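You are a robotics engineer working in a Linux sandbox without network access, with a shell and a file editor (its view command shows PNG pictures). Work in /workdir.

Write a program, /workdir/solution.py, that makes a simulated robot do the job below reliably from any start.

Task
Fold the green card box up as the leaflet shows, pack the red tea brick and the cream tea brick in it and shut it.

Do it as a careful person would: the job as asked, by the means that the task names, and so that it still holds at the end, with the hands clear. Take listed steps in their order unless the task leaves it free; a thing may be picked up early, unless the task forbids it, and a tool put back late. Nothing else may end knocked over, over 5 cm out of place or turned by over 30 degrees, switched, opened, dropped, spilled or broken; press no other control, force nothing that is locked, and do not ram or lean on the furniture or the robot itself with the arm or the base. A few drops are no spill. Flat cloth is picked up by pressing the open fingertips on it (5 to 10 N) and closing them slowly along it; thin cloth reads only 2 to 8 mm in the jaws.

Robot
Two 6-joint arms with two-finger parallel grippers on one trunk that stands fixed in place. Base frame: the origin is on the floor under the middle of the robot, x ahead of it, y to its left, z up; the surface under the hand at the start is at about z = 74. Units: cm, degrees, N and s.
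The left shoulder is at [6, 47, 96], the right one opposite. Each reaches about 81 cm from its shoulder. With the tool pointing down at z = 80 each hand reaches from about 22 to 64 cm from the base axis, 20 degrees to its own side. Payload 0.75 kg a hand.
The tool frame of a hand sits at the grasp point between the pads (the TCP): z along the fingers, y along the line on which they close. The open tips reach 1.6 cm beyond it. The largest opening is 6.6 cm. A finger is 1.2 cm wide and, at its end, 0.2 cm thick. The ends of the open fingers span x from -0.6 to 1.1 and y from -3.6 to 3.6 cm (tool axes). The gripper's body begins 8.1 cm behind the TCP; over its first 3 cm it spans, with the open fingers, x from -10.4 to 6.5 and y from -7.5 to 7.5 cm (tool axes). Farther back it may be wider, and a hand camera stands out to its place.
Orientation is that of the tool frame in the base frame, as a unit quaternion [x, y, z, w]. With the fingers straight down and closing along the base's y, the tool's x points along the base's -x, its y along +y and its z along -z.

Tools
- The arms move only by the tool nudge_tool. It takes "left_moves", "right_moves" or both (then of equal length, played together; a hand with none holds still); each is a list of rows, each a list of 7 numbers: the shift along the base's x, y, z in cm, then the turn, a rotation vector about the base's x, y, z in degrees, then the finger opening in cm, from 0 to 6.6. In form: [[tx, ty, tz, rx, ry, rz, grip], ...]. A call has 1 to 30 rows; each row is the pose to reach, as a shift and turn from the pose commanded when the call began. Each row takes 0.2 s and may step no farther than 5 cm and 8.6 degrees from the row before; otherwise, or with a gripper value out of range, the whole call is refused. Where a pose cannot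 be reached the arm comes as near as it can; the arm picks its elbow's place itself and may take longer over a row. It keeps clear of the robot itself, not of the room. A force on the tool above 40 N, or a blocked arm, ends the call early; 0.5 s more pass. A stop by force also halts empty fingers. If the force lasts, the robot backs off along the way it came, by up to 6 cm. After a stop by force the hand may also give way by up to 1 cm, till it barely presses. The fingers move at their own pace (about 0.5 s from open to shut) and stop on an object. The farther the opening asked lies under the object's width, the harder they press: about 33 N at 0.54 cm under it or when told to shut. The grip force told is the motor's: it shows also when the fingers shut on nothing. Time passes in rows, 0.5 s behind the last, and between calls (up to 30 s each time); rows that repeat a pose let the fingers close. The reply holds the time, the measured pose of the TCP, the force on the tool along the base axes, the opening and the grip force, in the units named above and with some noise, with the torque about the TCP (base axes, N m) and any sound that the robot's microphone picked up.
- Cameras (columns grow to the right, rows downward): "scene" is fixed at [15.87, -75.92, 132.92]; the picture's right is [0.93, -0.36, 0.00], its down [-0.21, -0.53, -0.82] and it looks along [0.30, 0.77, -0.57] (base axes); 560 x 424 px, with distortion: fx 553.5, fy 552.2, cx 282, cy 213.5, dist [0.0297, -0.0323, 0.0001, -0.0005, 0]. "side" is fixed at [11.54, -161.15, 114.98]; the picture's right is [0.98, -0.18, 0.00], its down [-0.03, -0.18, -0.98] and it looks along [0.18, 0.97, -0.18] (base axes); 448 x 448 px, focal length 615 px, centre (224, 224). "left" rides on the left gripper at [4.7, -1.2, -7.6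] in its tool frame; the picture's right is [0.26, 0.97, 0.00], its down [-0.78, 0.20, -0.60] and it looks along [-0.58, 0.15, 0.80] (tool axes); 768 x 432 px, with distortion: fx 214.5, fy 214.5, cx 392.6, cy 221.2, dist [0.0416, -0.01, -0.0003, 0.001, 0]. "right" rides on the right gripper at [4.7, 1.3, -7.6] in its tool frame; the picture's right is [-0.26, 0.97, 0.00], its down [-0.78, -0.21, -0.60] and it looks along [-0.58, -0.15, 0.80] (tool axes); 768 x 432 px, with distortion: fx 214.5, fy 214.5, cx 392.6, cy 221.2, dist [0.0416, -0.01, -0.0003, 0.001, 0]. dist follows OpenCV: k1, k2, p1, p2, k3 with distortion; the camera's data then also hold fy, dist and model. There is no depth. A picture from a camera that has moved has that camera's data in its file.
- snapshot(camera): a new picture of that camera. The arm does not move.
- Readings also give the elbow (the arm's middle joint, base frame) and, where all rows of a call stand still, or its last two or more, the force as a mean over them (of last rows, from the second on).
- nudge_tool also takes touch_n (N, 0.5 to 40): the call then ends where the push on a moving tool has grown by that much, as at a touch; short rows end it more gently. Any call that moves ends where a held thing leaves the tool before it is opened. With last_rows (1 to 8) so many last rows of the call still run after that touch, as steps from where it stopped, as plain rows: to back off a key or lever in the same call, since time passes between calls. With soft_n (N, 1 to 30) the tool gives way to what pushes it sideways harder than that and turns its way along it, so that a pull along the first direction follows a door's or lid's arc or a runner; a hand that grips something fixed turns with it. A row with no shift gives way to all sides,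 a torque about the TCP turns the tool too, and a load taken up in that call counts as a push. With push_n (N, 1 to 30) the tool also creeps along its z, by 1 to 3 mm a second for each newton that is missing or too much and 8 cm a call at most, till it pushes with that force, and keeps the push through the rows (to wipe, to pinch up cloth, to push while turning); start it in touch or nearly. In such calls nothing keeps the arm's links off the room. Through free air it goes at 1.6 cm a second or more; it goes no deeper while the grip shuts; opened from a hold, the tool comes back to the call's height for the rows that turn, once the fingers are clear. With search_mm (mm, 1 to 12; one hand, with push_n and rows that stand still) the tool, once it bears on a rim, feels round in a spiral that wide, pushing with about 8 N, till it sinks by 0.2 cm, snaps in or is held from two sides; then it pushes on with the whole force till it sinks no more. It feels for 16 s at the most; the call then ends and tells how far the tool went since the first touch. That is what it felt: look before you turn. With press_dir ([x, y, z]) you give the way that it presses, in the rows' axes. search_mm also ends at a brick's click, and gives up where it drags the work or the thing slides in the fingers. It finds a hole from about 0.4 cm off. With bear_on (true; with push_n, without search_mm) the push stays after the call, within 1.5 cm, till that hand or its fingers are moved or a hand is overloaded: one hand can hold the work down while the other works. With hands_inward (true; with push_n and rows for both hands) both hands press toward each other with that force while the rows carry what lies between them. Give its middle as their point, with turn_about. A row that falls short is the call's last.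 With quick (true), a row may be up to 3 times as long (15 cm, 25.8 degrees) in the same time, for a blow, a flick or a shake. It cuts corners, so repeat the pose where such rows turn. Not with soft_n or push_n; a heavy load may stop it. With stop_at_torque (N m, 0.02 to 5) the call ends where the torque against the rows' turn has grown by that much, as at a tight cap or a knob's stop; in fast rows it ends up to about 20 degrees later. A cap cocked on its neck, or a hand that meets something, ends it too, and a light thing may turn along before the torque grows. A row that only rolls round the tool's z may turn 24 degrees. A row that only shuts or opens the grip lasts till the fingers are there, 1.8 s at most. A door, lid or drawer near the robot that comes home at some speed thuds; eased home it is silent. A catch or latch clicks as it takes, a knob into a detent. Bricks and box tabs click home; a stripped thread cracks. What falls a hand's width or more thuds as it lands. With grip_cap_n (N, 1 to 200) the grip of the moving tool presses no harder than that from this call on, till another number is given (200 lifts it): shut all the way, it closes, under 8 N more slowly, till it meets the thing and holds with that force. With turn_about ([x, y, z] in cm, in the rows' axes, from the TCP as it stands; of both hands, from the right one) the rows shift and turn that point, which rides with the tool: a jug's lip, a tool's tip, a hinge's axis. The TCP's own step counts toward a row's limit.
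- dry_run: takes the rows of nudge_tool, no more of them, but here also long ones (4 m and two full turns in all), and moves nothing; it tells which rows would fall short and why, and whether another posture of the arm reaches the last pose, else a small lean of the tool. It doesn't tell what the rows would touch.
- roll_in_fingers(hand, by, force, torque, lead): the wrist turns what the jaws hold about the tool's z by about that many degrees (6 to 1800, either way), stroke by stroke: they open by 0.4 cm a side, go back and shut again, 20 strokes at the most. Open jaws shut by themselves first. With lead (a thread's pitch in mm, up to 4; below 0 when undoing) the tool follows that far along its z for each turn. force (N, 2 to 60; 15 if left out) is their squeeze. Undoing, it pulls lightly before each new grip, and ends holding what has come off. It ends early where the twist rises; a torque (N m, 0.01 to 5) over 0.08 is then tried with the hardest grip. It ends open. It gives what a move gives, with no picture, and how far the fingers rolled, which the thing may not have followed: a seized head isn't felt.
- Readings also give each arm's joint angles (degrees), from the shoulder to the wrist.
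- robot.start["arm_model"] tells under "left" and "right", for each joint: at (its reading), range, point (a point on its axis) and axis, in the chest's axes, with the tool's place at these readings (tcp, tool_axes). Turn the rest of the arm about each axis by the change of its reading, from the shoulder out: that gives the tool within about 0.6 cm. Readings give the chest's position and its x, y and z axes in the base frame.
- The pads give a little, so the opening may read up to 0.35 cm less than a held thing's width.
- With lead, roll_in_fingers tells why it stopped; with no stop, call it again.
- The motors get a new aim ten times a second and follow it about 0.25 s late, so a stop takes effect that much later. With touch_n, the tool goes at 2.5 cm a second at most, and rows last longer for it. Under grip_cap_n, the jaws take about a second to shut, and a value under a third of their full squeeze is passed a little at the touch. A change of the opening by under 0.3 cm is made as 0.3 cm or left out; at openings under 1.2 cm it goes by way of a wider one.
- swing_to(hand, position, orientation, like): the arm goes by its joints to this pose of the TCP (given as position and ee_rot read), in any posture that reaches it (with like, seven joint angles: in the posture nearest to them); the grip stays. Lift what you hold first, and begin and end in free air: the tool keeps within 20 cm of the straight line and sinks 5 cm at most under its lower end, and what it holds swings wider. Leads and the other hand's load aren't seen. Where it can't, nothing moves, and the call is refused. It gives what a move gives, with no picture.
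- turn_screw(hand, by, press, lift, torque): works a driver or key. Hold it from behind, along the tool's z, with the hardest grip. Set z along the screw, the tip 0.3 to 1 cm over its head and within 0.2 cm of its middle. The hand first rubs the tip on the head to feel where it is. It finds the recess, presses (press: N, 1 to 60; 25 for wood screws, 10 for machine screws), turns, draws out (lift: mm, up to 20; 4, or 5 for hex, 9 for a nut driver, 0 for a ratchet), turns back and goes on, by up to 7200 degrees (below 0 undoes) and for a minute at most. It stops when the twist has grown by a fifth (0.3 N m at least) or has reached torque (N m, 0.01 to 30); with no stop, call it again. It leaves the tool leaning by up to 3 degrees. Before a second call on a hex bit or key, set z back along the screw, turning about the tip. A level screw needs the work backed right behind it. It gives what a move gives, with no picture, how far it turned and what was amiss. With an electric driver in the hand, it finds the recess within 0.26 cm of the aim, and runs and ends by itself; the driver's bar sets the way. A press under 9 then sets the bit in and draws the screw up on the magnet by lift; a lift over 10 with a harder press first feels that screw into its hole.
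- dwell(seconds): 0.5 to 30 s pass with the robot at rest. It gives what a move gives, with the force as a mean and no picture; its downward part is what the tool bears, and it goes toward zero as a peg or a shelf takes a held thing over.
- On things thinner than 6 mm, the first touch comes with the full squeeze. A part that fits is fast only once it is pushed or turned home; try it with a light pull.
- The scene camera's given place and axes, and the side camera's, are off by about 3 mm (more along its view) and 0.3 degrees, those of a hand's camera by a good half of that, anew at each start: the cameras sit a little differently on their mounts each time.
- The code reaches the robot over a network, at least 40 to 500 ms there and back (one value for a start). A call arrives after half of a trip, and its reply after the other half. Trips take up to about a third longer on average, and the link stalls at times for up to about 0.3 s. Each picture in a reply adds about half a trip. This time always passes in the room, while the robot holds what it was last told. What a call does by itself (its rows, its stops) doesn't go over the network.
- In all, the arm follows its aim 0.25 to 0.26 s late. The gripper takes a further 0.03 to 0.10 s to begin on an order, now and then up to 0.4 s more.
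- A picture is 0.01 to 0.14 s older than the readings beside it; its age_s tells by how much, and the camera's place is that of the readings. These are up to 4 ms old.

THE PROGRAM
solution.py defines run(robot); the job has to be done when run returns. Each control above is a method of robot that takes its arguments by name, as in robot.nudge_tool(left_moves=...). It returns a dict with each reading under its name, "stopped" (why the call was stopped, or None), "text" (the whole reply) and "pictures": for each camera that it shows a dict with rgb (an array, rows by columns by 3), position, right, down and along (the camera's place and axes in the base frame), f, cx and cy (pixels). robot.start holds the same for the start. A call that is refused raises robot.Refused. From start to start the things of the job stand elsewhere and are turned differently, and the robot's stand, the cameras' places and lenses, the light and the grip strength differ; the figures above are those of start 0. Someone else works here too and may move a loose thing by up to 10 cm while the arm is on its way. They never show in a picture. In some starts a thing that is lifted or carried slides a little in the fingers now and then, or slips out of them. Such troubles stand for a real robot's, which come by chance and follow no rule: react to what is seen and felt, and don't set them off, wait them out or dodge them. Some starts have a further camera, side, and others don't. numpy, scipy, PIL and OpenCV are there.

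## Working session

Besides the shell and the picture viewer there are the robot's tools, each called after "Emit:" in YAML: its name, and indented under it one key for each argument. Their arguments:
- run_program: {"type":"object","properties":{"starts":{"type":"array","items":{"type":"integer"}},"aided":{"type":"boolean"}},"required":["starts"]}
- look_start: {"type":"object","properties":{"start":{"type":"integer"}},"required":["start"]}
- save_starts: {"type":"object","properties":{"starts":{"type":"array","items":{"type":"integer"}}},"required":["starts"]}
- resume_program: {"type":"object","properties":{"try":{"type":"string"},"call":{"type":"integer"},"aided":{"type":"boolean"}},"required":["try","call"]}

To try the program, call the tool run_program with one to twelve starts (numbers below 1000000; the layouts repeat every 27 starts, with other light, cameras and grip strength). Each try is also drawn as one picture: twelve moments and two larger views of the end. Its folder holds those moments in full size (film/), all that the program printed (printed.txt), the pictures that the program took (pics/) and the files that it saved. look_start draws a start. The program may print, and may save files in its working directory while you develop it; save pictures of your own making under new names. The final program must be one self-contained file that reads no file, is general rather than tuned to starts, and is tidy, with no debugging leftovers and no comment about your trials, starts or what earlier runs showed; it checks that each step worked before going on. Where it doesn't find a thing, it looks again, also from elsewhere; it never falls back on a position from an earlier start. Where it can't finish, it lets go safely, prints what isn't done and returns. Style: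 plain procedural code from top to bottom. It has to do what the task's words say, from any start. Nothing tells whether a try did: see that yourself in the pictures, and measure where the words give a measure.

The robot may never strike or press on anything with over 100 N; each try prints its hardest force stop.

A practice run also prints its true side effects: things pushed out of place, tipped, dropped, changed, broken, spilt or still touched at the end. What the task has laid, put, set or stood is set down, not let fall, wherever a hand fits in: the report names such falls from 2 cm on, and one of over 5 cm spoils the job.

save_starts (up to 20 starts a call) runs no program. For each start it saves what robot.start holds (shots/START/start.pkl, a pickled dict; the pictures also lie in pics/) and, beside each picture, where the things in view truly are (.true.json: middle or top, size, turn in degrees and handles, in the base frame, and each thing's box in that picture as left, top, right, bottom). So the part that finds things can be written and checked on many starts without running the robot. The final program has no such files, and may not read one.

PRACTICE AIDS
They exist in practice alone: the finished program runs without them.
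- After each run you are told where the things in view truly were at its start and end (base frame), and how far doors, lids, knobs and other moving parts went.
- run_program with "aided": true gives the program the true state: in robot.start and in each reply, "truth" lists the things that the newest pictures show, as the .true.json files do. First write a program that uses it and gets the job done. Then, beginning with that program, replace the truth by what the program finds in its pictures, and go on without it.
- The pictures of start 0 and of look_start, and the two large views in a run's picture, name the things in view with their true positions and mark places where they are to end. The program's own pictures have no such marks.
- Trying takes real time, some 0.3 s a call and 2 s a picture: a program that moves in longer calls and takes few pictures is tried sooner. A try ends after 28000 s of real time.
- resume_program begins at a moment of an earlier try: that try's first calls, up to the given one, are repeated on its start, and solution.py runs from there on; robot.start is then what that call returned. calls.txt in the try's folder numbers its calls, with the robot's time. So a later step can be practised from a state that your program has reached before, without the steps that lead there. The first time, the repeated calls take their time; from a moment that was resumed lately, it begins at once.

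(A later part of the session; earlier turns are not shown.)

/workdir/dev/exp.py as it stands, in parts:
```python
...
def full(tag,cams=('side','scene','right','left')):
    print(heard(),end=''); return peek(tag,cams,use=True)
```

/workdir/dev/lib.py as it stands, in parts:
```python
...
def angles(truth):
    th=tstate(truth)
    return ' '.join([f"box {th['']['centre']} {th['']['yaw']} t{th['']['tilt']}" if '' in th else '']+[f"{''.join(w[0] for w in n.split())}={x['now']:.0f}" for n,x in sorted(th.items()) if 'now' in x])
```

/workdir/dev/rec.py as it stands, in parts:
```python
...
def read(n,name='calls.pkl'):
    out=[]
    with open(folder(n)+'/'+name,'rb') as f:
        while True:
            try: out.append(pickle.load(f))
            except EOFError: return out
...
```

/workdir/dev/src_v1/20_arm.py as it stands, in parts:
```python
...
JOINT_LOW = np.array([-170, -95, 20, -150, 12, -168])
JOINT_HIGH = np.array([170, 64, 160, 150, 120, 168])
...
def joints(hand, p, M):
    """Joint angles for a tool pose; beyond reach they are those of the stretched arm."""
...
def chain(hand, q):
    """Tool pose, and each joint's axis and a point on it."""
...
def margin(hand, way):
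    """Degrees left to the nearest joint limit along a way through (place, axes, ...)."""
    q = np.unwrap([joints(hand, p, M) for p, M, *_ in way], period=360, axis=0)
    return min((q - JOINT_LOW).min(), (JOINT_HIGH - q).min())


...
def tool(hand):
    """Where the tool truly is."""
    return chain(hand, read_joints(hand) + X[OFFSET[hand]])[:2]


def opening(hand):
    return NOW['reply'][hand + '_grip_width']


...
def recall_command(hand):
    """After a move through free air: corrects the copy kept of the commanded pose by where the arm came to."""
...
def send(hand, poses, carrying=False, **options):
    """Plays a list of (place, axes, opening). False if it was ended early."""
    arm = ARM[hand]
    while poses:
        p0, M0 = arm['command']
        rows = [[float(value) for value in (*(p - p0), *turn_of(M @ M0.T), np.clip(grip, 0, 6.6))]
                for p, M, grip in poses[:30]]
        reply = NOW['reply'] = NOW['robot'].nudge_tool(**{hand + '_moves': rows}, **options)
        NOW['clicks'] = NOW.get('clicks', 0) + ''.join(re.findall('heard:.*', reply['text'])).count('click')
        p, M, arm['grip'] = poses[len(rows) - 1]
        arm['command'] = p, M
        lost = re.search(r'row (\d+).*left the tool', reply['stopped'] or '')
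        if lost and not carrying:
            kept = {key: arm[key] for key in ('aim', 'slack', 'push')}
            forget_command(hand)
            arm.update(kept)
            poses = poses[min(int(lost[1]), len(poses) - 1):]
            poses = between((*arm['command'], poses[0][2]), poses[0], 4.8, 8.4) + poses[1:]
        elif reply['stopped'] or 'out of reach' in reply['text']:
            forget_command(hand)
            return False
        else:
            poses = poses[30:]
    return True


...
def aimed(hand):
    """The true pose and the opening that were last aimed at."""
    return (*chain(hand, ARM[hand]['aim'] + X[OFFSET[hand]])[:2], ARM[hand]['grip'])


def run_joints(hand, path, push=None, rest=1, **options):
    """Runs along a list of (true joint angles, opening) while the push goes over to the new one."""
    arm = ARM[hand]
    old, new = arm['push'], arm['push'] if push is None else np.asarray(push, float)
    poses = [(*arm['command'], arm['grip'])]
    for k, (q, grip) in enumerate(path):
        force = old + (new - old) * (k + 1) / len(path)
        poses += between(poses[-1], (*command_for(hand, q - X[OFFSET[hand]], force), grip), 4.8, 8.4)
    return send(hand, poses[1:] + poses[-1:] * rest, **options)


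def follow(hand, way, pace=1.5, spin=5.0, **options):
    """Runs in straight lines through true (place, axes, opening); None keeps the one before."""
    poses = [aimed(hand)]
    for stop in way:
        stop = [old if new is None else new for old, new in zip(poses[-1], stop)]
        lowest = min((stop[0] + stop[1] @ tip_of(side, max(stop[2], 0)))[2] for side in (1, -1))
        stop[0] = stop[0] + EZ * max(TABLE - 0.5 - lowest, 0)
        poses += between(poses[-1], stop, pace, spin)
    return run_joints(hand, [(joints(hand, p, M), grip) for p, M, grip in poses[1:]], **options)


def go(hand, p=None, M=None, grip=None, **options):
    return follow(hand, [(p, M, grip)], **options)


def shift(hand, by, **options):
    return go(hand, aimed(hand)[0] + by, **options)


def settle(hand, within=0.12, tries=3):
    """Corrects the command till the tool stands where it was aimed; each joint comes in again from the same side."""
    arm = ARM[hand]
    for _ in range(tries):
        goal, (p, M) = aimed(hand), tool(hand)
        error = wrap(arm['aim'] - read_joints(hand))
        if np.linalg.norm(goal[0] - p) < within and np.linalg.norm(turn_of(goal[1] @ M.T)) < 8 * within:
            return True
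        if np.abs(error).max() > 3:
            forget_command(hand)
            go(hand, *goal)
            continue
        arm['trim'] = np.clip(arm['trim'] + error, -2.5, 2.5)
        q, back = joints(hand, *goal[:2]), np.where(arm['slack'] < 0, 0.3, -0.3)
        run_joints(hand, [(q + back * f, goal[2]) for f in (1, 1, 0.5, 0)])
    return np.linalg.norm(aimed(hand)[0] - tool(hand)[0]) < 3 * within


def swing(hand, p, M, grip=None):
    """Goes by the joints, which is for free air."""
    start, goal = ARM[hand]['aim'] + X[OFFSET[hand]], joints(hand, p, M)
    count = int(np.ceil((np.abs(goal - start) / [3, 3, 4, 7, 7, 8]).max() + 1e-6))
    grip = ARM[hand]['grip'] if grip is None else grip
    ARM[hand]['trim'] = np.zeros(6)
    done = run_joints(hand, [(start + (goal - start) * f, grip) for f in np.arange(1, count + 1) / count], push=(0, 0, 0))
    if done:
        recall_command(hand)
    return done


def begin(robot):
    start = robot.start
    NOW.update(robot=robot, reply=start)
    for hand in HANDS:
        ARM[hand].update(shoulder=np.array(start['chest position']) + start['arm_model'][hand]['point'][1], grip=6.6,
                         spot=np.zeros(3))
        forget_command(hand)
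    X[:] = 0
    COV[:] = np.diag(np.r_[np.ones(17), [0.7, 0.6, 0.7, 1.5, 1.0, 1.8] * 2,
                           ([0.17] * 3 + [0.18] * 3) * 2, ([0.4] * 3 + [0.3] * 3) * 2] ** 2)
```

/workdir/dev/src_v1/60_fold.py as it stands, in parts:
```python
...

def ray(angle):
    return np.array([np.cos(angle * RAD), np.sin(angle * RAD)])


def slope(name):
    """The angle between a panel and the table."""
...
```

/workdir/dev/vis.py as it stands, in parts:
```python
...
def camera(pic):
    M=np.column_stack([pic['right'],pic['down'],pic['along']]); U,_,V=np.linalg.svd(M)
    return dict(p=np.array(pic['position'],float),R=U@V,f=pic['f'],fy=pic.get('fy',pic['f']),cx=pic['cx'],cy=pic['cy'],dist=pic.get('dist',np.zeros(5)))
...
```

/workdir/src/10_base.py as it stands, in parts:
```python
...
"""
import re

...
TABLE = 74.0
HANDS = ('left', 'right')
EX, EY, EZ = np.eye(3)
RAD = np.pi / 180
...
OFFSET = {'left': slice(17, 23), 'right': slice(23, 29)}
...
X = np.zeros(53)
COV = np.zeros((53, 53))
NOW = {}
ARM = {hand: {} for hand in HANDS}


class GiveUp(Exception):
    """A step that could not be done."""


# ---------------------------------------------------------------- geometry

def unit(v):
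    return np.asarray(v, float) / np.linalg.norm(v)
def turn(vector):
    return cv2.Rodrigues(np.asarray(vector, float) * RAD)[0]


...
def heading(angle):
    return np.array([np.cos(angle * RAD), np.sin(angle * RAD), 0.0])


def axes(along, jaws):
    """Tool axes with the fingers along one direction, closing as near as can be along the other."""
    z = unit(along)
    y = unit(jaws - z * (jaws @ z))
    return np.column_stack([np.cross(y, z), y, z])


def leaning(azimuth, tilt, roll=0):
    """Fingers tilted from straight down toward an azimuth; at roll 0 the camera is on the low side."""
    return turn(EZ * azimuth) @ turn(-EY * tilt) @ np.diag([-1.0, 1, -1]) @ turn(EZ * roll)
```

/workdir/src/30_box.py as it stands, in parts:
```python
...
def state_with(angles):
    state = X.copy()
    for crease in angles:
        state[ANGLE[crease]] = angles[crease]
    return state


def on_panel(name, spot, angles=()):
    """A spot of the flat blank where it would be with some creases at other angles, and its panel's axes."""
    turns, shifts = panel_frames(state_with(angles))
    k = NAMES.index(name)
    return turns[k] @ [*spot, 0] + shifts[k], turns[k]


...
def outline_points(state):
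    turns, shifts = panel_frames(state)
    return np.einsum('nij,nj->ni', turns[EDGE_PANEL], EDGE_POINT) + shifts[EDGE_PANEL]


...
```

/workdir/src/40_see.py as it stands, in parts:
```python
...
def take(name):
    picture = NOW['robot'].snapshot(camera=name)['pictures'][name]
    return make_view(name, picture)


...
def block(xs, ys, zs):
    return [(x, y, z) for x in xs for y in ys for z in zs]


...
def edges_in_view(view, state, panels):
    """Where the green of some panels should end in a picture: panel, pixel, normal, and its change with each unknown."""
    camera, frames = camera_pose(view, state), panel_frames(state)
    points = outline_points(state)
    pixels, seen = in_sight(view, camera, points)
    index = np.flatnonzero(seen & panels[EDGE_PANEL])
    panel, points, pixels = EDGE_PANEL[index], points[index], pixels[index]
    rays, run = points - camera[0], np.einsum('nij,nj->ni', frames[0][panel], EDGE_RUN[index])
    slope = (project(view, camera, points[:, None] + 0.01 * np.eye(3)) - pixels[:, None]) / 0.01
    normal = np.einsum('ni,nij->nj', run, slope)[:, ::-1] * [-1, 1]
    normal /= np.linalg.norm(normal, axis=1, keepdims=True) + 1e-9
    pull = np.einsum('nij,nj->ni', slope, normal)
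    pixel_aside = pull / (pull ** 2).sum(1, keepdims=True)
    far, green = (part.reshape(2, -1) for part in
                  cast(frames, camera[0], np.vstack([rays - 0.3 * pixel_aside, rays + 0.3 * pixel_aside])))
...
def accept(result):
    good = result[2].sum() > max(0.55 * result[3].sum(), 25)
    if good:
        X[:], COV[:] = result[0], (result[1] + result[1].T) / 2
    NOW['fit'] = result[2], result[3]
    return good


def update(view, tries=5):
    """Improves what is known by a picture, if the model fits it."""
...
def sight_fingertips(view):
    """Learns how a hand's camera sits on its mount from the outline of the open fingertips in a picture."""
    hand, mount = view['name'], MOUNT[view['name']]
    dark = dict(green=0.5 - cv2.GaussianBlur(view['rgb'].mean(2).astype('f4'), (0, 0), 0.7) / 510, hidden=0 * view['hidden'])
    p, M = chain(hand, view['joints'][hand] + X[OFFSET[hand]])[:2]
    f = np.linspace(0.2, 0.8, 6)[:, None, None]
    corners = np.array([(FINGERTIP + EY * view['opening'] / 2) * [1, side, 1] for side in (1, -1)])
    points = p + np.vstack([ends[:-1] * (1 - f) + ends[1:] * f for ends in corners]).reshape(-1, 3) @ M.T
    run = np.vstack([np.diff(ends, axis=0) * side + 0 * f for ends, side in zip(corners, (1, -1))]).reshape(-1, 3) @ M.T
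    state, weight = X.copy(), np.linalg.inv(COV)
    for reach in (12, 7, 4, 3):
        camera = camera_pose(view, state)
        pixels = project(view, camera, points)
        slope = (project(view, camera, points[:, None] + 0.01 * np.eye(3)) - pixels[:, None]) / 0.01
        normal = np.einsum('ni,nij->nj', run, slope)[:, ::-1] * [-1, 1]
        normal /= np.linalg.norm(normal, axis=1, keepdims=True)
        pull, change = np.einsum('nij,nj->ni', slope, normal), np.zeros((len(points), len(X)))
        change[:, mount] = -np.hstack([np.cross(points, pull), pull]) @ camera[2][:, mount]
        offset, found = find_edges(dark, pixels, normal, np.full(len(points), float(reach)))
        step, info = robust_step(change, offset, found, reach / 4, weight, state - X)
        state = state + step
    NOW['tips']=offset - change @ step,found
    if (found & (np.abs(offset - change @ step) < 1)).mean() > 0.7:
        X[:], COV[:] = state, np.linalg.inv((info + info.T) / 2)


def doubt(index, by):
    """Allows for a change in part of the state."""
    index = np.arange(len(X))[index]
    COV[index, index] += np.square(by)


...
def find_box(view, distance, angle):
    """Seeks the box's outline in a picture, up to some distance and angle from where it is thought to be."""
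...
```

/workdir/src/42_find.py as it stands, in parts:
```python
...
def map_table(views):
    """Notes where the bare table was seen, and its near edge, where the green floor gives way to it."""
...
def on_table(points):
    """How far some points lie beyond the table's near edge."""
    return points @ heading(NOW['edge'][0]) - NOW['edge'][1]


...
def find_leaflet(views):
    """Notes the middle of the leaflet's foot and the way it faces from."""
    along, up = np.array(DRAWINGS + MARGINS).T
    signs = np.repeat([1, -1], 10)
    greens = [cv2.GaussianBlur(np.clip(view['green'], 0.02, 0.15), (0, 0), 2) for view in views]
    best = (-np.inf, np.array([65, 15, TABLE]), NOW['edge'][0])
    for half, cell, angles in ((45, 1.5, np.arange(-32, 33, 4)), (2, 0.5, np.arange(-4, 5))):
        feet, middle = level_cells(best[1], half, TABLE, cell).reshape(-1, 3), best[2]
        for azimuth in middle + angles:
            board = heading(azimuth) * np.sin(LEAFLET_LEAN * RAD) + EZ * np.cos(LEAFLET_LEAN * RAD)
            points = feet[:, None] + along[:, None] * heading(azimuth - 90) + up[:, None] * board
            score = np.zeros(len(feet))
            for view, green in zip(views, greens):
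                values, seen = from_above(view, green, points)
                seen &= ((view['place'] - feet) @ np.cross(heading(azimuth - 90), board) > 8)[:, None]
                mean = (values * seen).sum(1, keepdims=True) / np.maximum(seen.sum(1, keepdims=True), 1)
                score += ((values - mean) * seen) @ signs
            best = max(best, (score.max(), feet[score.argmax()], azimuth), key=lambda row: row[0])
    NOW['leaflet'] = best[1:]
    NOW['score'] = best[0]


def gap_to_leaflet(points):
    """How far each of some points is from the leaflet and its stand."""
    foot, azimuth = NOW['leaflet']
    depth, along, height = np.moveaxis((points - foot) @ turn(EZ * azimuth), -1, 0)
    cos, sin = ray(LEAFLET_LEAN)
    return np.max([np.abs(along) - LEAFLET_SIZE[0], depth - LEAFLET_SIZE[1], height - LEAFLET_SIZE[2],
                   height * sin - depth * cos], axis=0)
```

```bash
cd /workdir && cp -r src dev/src_v2 && python - <<'E'
import re
def sub(f,a,b,n=1):
    s=open(f).read(); assert a in s,(f,a); open(f,'w').write(s.replace(a,b) if n==0 else s.replace(a,b,n))
sub('src/10_base.py','''class GiveUp(Exception):
    """A step that could not be done."""
''','''class GiveUp(Exception):
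    """A step that could not be done."""


class Jam(Exception):
    """A move that ended early."""
''')
sub('src/10_base.py','''ARM = {hand: {} for hand in HANDS}
''','''ARM = {hand: {} for hand in HANDS}
BRICKS = {}  # colour: x, y and angle of a brick that lies on the table
''')
sub('src/10_base.py','''def axes(along, jaws):''','''def ray(angle):
    return heading(angle)[:2]


def axes(along, jaws):''')
sub('src/60_fold.py','''def ray(angle):
    return np.array([np.cos(angle * RAD), np.sin(angle * RAD)])


''','')
sub('src/20_arm.py','''"""Plays a list of (place, axes, opening). False if it was ended early."""''','''"""Plays a list of (place, axes, opening)."""''')
sub('src/20_arm.py','''NOW['clicks'] = NOW.get('clicks', 0) + ''.join''','''NOW['clicks'] += ''.join''')
sub('src/20_arm.py','''            return False
        else:
            poses = poses[30:]
    return True
''','''            raise Jam(reply['stopped'] or 'out of reach')
        else:
            poses = poses[30:]
''')
sub('src/20_arm.py','''    return send(hand, poses[1:]''','''    send(hand, poses[1:]''')
sub('src/20_arm.py','''    return run_joints(hand, [(joints(hand, p, M), grip)''','''    run_joints(hand, [(joints(hand, p, M), grip)''')
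sub('src/20_arm.py','''    return follow(hand, [(p, M, grip)], **options)''','''    follow(hand, [(p, M, grip)], **options)''')
sub('src/20_arm.py','''    return go(hand, aimed(hand)[0] + by''','''    go(hand, aimed(hand)[0] + by''')
s=open('src/20_arm.py').read()
s=s[:s.index('def swing')]+s[s.index('def begin'):]
s=s.replace("NOW.update(robot=robot, reply=start)","NOW.update(robot=robot, reply=start, clicks=0, edge=(0, -np.inf), leaflet=(EX * 999, 0))\n    BRICKS.clear()")
s=s.replace('''< 8 * within:
            return True''','''< 8 * within:
            return''').replace('''    return np.linalg.norm(aimed(hand)[0] - tool(hand)[0]) < 3 * within
''','')
s=s.replace("np.r_[np.ones(17), [0.7","np.r_[np.full(17, 0.1), [0.7")
open('src/20_arm.py','w').write(s)
sub('src/40_see.py',"    NOW['tips']=offset - change @ step,found\n","")
sub('src/40_see.py',"""    index = np.flatnonzero(seen & panels[EDGE_PANEL])
""","""    behind = camera[0] + (points - camera[0]) * (camera[0][2] - TABLE) / np.maximum(camera[0][2] - points[:, 2:], 0.1)
    index = np.flatnonzero(seen & panels[EDGE_PANEL] & (on_table(behind) > 0.5))
""")
sub('src/40_see.py',"""    NOW['fit'] = result[2], result[3]
    return good
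""","""        NOW['unmet'] = [name for name, met, sought in zip(NAMES, *result[2:]) if name != 'base' and met < 0.35 * sought - 4]
    NOW['fit'] = result[2], result[3]  # dev
    return good
""")
sub('src/42_find.py',"    NOW['score'] = best[0]\n","    NOW['score'] = best[0]  # dev\n")
E
cat > src/45_room.py <<'E'
# ---------------------------------------------------------------- keeping clear

PLATE = np.array([17.0, 83.0])  # how far ahead and how high the robot's own stand reaches
BODY = np.array([[(-1.5, -4.0, -8.1), (3.0, 4.0, -4.5)], [(-3.0, -7.5, -11.0), (3.0, 7.5, -8.1)],
                 [(-3.0, -4.0, -23.0), (3.0, 4.0, -11.0)], [(-10.4, -2.5, -14.5), (-3.0, 2.5, -8.6)],
                 [(3.0, -2.8, -12.0), (6.5, 2.8, -7.4)]])
BODY_POINTS = np.array([point for low, high in BODY for point in block(*np.linspace(low, high, 3).T)])
SHUT_FINGERS = np.array([[(-0.5, -1.0, -1.0), (1.4, 1.0, 0.5)], [(-1.0, -1.8, -3.0), (2.1, 1.8, -1.0)],
                         [(-1.4, -2.5, -8.1), (3.0, 2.5, -3.0)]])
TIP = np.array([0.35, 0.0, 1.74])  # the fingers' ends in tool axes, when shut
BRICK = np.array([9.0, 4.4, 1.7])


def other(hand):
    return HANDS[1 - HANDS.index(hand)]


def tip_of(side, grip):
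    """The end of one finger's inner face, in tool axes."""
    return TIP + EY * side * grip / 2


def tips(way):
    return np.array([p + M @ tip_of(side, grip) for p, M, grip in way for side in (1, -1)])


def gap_to_hand(pose, points, fingers=True):
    """How far the nearest of some points is from a gripper's body, or from that and its fingers."""
    boxes = np.vstack([BODY, SHUT_FINGERS + np.outer((-1, 1), EY) * pose[2] / 2]) if fingers else BODY
    local = ((points - pose[0]) @ pose[1])[:, None]
    return np.linalg.norm(local - np.clip(local, boxes[:, 0], boxes[:, 1]), axis=2).min(initial=99)


def gap_to_brick(brick, points):
    """How far the nearest of some points is from a brick on the table."""
    local = np.abs((points - [*brick[:2], TABLE]) @ turn(EZ * brick[2]))
    return np.linalg.norm(np.maximum(local - BRICK * [0.5, 0.5, 1], 0), axis=1).min()


def gap_to_things(points, but=None):
    """How far the nearest of some points is from the leaflet and the bricks."""
    return min([gap_to_leaflet(points).min()] + [gap_to_brick(BRICKS[colour], points) for colour in BRICKS if colour != but])


def raised_card(angles=()):
    """Points along the edges of the card that stand up from the table, with some creases at other angles."""
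    points = outline_points(state_with(angles))[::3]
    return points[points[:, 2] > TABLE + 1]


def forearm(hand, pose):
    return np.linspace(*chain(hand, joints(hand, *pose[:2]))[3][2:4], 7)


def gap_between(hand, pose, other_pose):
    """How far apart the two arms are."""
    poses = {hand: pose, other(hand): other_pose}
    bodies = [np.vstack([poses[name][0] + BODY_POINTS @ poses[name][1].T, tips([poses[name]])]) for name in HANDS]
    links = [forearm(name, poses[name]) for name in HANDS]
    return min(np.linalg.norm(links[0][:, None] - links[1], axis=2).min() - 7,
               *(min(gap_to_hand(poses[name], bodies[1 - k], False), gap_to_hand(poses[name], links[1 - k], False) - 3.5)
                 for k, name in enumerate(HANDS)))


def gaps_to_fixtures(way):
    """What a way has to spare toward the robot's stand, the table and the leaflet."""
    points = np.vstack([p + BODY_POINTS @ M.T for p, M, _ in way])
    return [np.linalg.norm(np.maximum(points[:, ::2] - PLATE, 0), axis=1).min() - 2.2, points[:, 2].min() - TABLE - 0.8,
            gap_to_leaflet(np.vstack([points, tips(way)])).min() - 1.5]


def room(hand, way, other_way=()):
    """What a way of (place, axes, opening) has to spare, in cm or in pairs of degrees; below 0 it will not do."""
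    spare = [margin(hand, way) / 2, *gaps_to_fixtures(way)]
    if min(spare) > 0:
        spare += [gap_between(hand, pose, other_pose) - 2.5 for pose in way for other_pose in other_way]
    return min(spare)


def gaps(hand, pose, card):
    """What a pose in free air has to spare toward each kind of thing."""
    return np.array([*gaps_to_fixtures([pose]), gap_between(hand, pose, aimed(other(hand))) - 2.5,
                     gap_to_hand(pose, card) - 1.5, tips([pose])[:, 2].min() - TABLE - 3])
E
cat > src/50_moves.py <<'E'
# ---------------------------------------------------------------- getting about and looking

EYE, SIGHT = np.array([4.7, 0.0, -7.6]), np.array([-0.34, 0.0, 0.94])  # a hand's camera and its clearest view
DETOURS = ((0, 0), (4, 0), (9, 2), (15, 5), (6, 12), (14, 22))  # up, and back toward the shoulder


def own_way(hand, p):
    """The azimuth from a hand's shoulder to a place."""
    d = p - ARM[hand]['shoulder']
    return np.arctan2(d[1], d[0]) / RAD


def travel(hand, p, M, grip):
    """Goes through free air by the joints, with a detour where the straight way is tighter than its ends."""
    card, start, goal, best = raised_card(), aimed(hand), (p, M, grip), (-np.inf, None)
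    enough = np.minimum(np.minimum(gaps(hand, start, card), gaps(hand, goal, card)), 1.5) - 0.3
    for detours in sorted(itertools.product(DETOURS, DETOURS), key=np.sum):
        stops = [joints(hand, p + EZ * up - heading(own_way(hand, p)) * back, M)
                 for (p, M, _), (up, back) in zip((start, start, goal, goal), ((0, 0), *detours, (0, 0)))]
        stops[0], stops[1:3] = ARM[hand]['aim'] + X[OFFSET[hand]], np.clip(stops[1:3], JOINT_LOW, JOINT_HIGH)
        path = [q for a, b in zip(stops, stops[1:])
                for q in np.linspace(a, b, 1 + int(np.ceil((np.abs(b - a) / [3, 3, 4, 7, 7, 8]).max())))[1:]] or stops[-1:]
        grips = np.linspace(start[2], grip, len(path) + 1)[1:]
        spare = np.inf
        for q, width in zip(path, grips):
            spare = min(spare, (gaps(hand, (*chain(hand, q)[:2], width), card) - enough).min())
            if spare < best[0]:
                break
        else:
            best = spare, list(zip(path, grips))
        if best[0] >= 0:
            break
    if best[0] < 0: print(f'tight travel {hand} {best[0]:.1f}')  # dev
    ARM[hand]['trim'] = np.zeros(6)
    run_joints(hand, best[1], push=(0, 0, 0))
    recall_command(hand)


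def park(hand):
    p = np.array([30, 32 if hand == 'left' else -32, TABLE + 27])
    if np.linalg.norm(aimed(hand)[0] - p) > 2:
        travel(hand, p, leaning(own_way(hand, p), 0), 6.6)


def let_go(hand):
    """Stops pushing, opens the fingers a little and draws them back into free air."""
    p, M, grip = aimed(hand)
    if gaps(hand, (p, M, grip), raised_card())[4:].min() < 0:
        go(hand, grip=min(opening(hand) + 1.2, 6.6), push=(0, 0, 0), grip_cap_n=200)
        shift(hand, EZ * 2 - M[:, 2] * 5)


def viewpoints(hand, target, distance=22):
    """Poses from which a hand's camera sees a place, each from another side."""
    card = raised_card()
    for skew, roll, usual in ((0, 0, 0), (-25, 80, 20), (25, -80, 20), (0, 150, 20), (0, -150, 20)):
        for tilt, far in sorted(itertools.product(range(-20, 46, 5), (0, 4, 9)), key=lambda way: abs(way[0] - usual) + 3 * way[1]):
            M = leaning(own_way(hand, target) + skew, tilt, roll)
            pose = target - M @ (EYE + SIGHT * (distance + far)), M, 6.6
            if margin(hand, [pose]) > 3 and gaps(hand, pose, card).min() > 1:
                yield pose
                break


def expect(angles, spread=25):
    """Notes at about which angles some creases should now be."""
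    for name in angles:
        k = ANGLE[name]
        X[k], COV[k], COV[:, k] = angles[name], 0, 0
        COV[k, k] = spread ** 2


def unknown():
    return [name for name in ANGLE if COV[ANGLE[name], ANGLE[name]] > 6 ** 2]


def look(hand, here=True):
    """Finds the box and the creases in doubt with a hand's camera: from where it is, then from other sides."""
    doubt(slice(0, 3), (0.4, 0.4, 1.2))
    doubt(OFFSET[hand], 0.1)
    doubt(slice(3, 17), np.where(X[3:17] > 3, 1.5, 0.1))
    middles = [on_panel(name, np.mean(PANELS[name][3], 0))[0] for name in unknown()]
    doubted, seen = set(), False
    for pose in itertools.chain([None] * here, viewpoints(hand, np.mean(middles or [at(0, 0, 0)], 0))):
        if pose:
            travel(hand, *pose)
        view = take(hand)
        found = update(view) or (pose is not None and find_box(view, 14, 45))
        report(hand, found)  # dev
        if found:
            unmet = {name for name in NOW['unmet'] if X[ANGLE[name]] > 3} - doubted
            expect({name: X[ANGLE[name]] for name in unmet}, 15)
            doubted, seen = doubted | unmet, True
            if not unknown():
                return
    if not seen:
        raise GiveUp('the box is not to be seen')


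def approach(hand, pose_for):
    """Goes to a pose that is given by the box's place, and checks that place from there."""
    for _ in range(3):
        travel(hand, *pose_for())
        before, there = X[:3].copy(), aimed(hand)[0]
        look(hand)
        if np.linalg.norm((X[:3] - before) * [1, 1, 0.2]) > 3:
            raise Jam('the box has been moved')
        if np.linalg.norm(aimed(hand)[0] - there) < 1.5:
            return
    travel(hand, *pose_for())


def till(done, step, tries, what):
    """Repeats a step till it has worked; after a move that ended early the hands let go and look anew."""
    for _ in range(tries):
        if done():
            return
        try:
            step()
        except Jam as jam:
            print('JAM', NOW['robot'].n, what, jam)  # dev
            back_off()
            look('left', False)
    if not done():
        raise GiveUp(what)


def back_off():
    for move in (let_go, park):
        for hand in HANDS:
            with contextlib.suppress(Jam):
                move(hand)


def survey():
    """Finds the card, the table's edge, the leaflet and the bricks, and learns how far off the arms' readings are."""
    views = []
    for hand in HANDS:
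        for azimuth in (-62, -40) if hand == 'left' else (62, 40):
            travel(hand, ARM[hand]['shoulder'] + heading(azimuth) * 36 + EZ * 6, leaning(azimuth, 10), 6.6)
            views.append(take(hand))
            sight_fingertips(views[-1])
        park(hand)
    views.insert(0, take('scene'))
    X[:3] = 42, 5, 0
    if not any(find_box(view, 25, 180) for view in views):
        raise GiveUp('the card is not to be seen')
    for view in views:
        doubt(slice(0, 3), (0.3, 0.3, 0.3))
        update(view)
    map_table(views)
    find_leaflet(views)
    for hand in HANDS[::-1]:
        for pose in itertools.islice(viewpoints(hand, at(-4, 0, 0)), 3):
            travel(hand, *pose)
            view = take(hand)
            found = update(view) or find_box(view, 14, 45)
            report(hand, found)  # dev
        park(hand)
    for colour in ('red', 'cream'):
        seek_brick(colour, views)
E
sed -i 's/^import re$/import contextlib\nimport itertools\nimport re/' src/10_base.py
```

```text
(no output)
```

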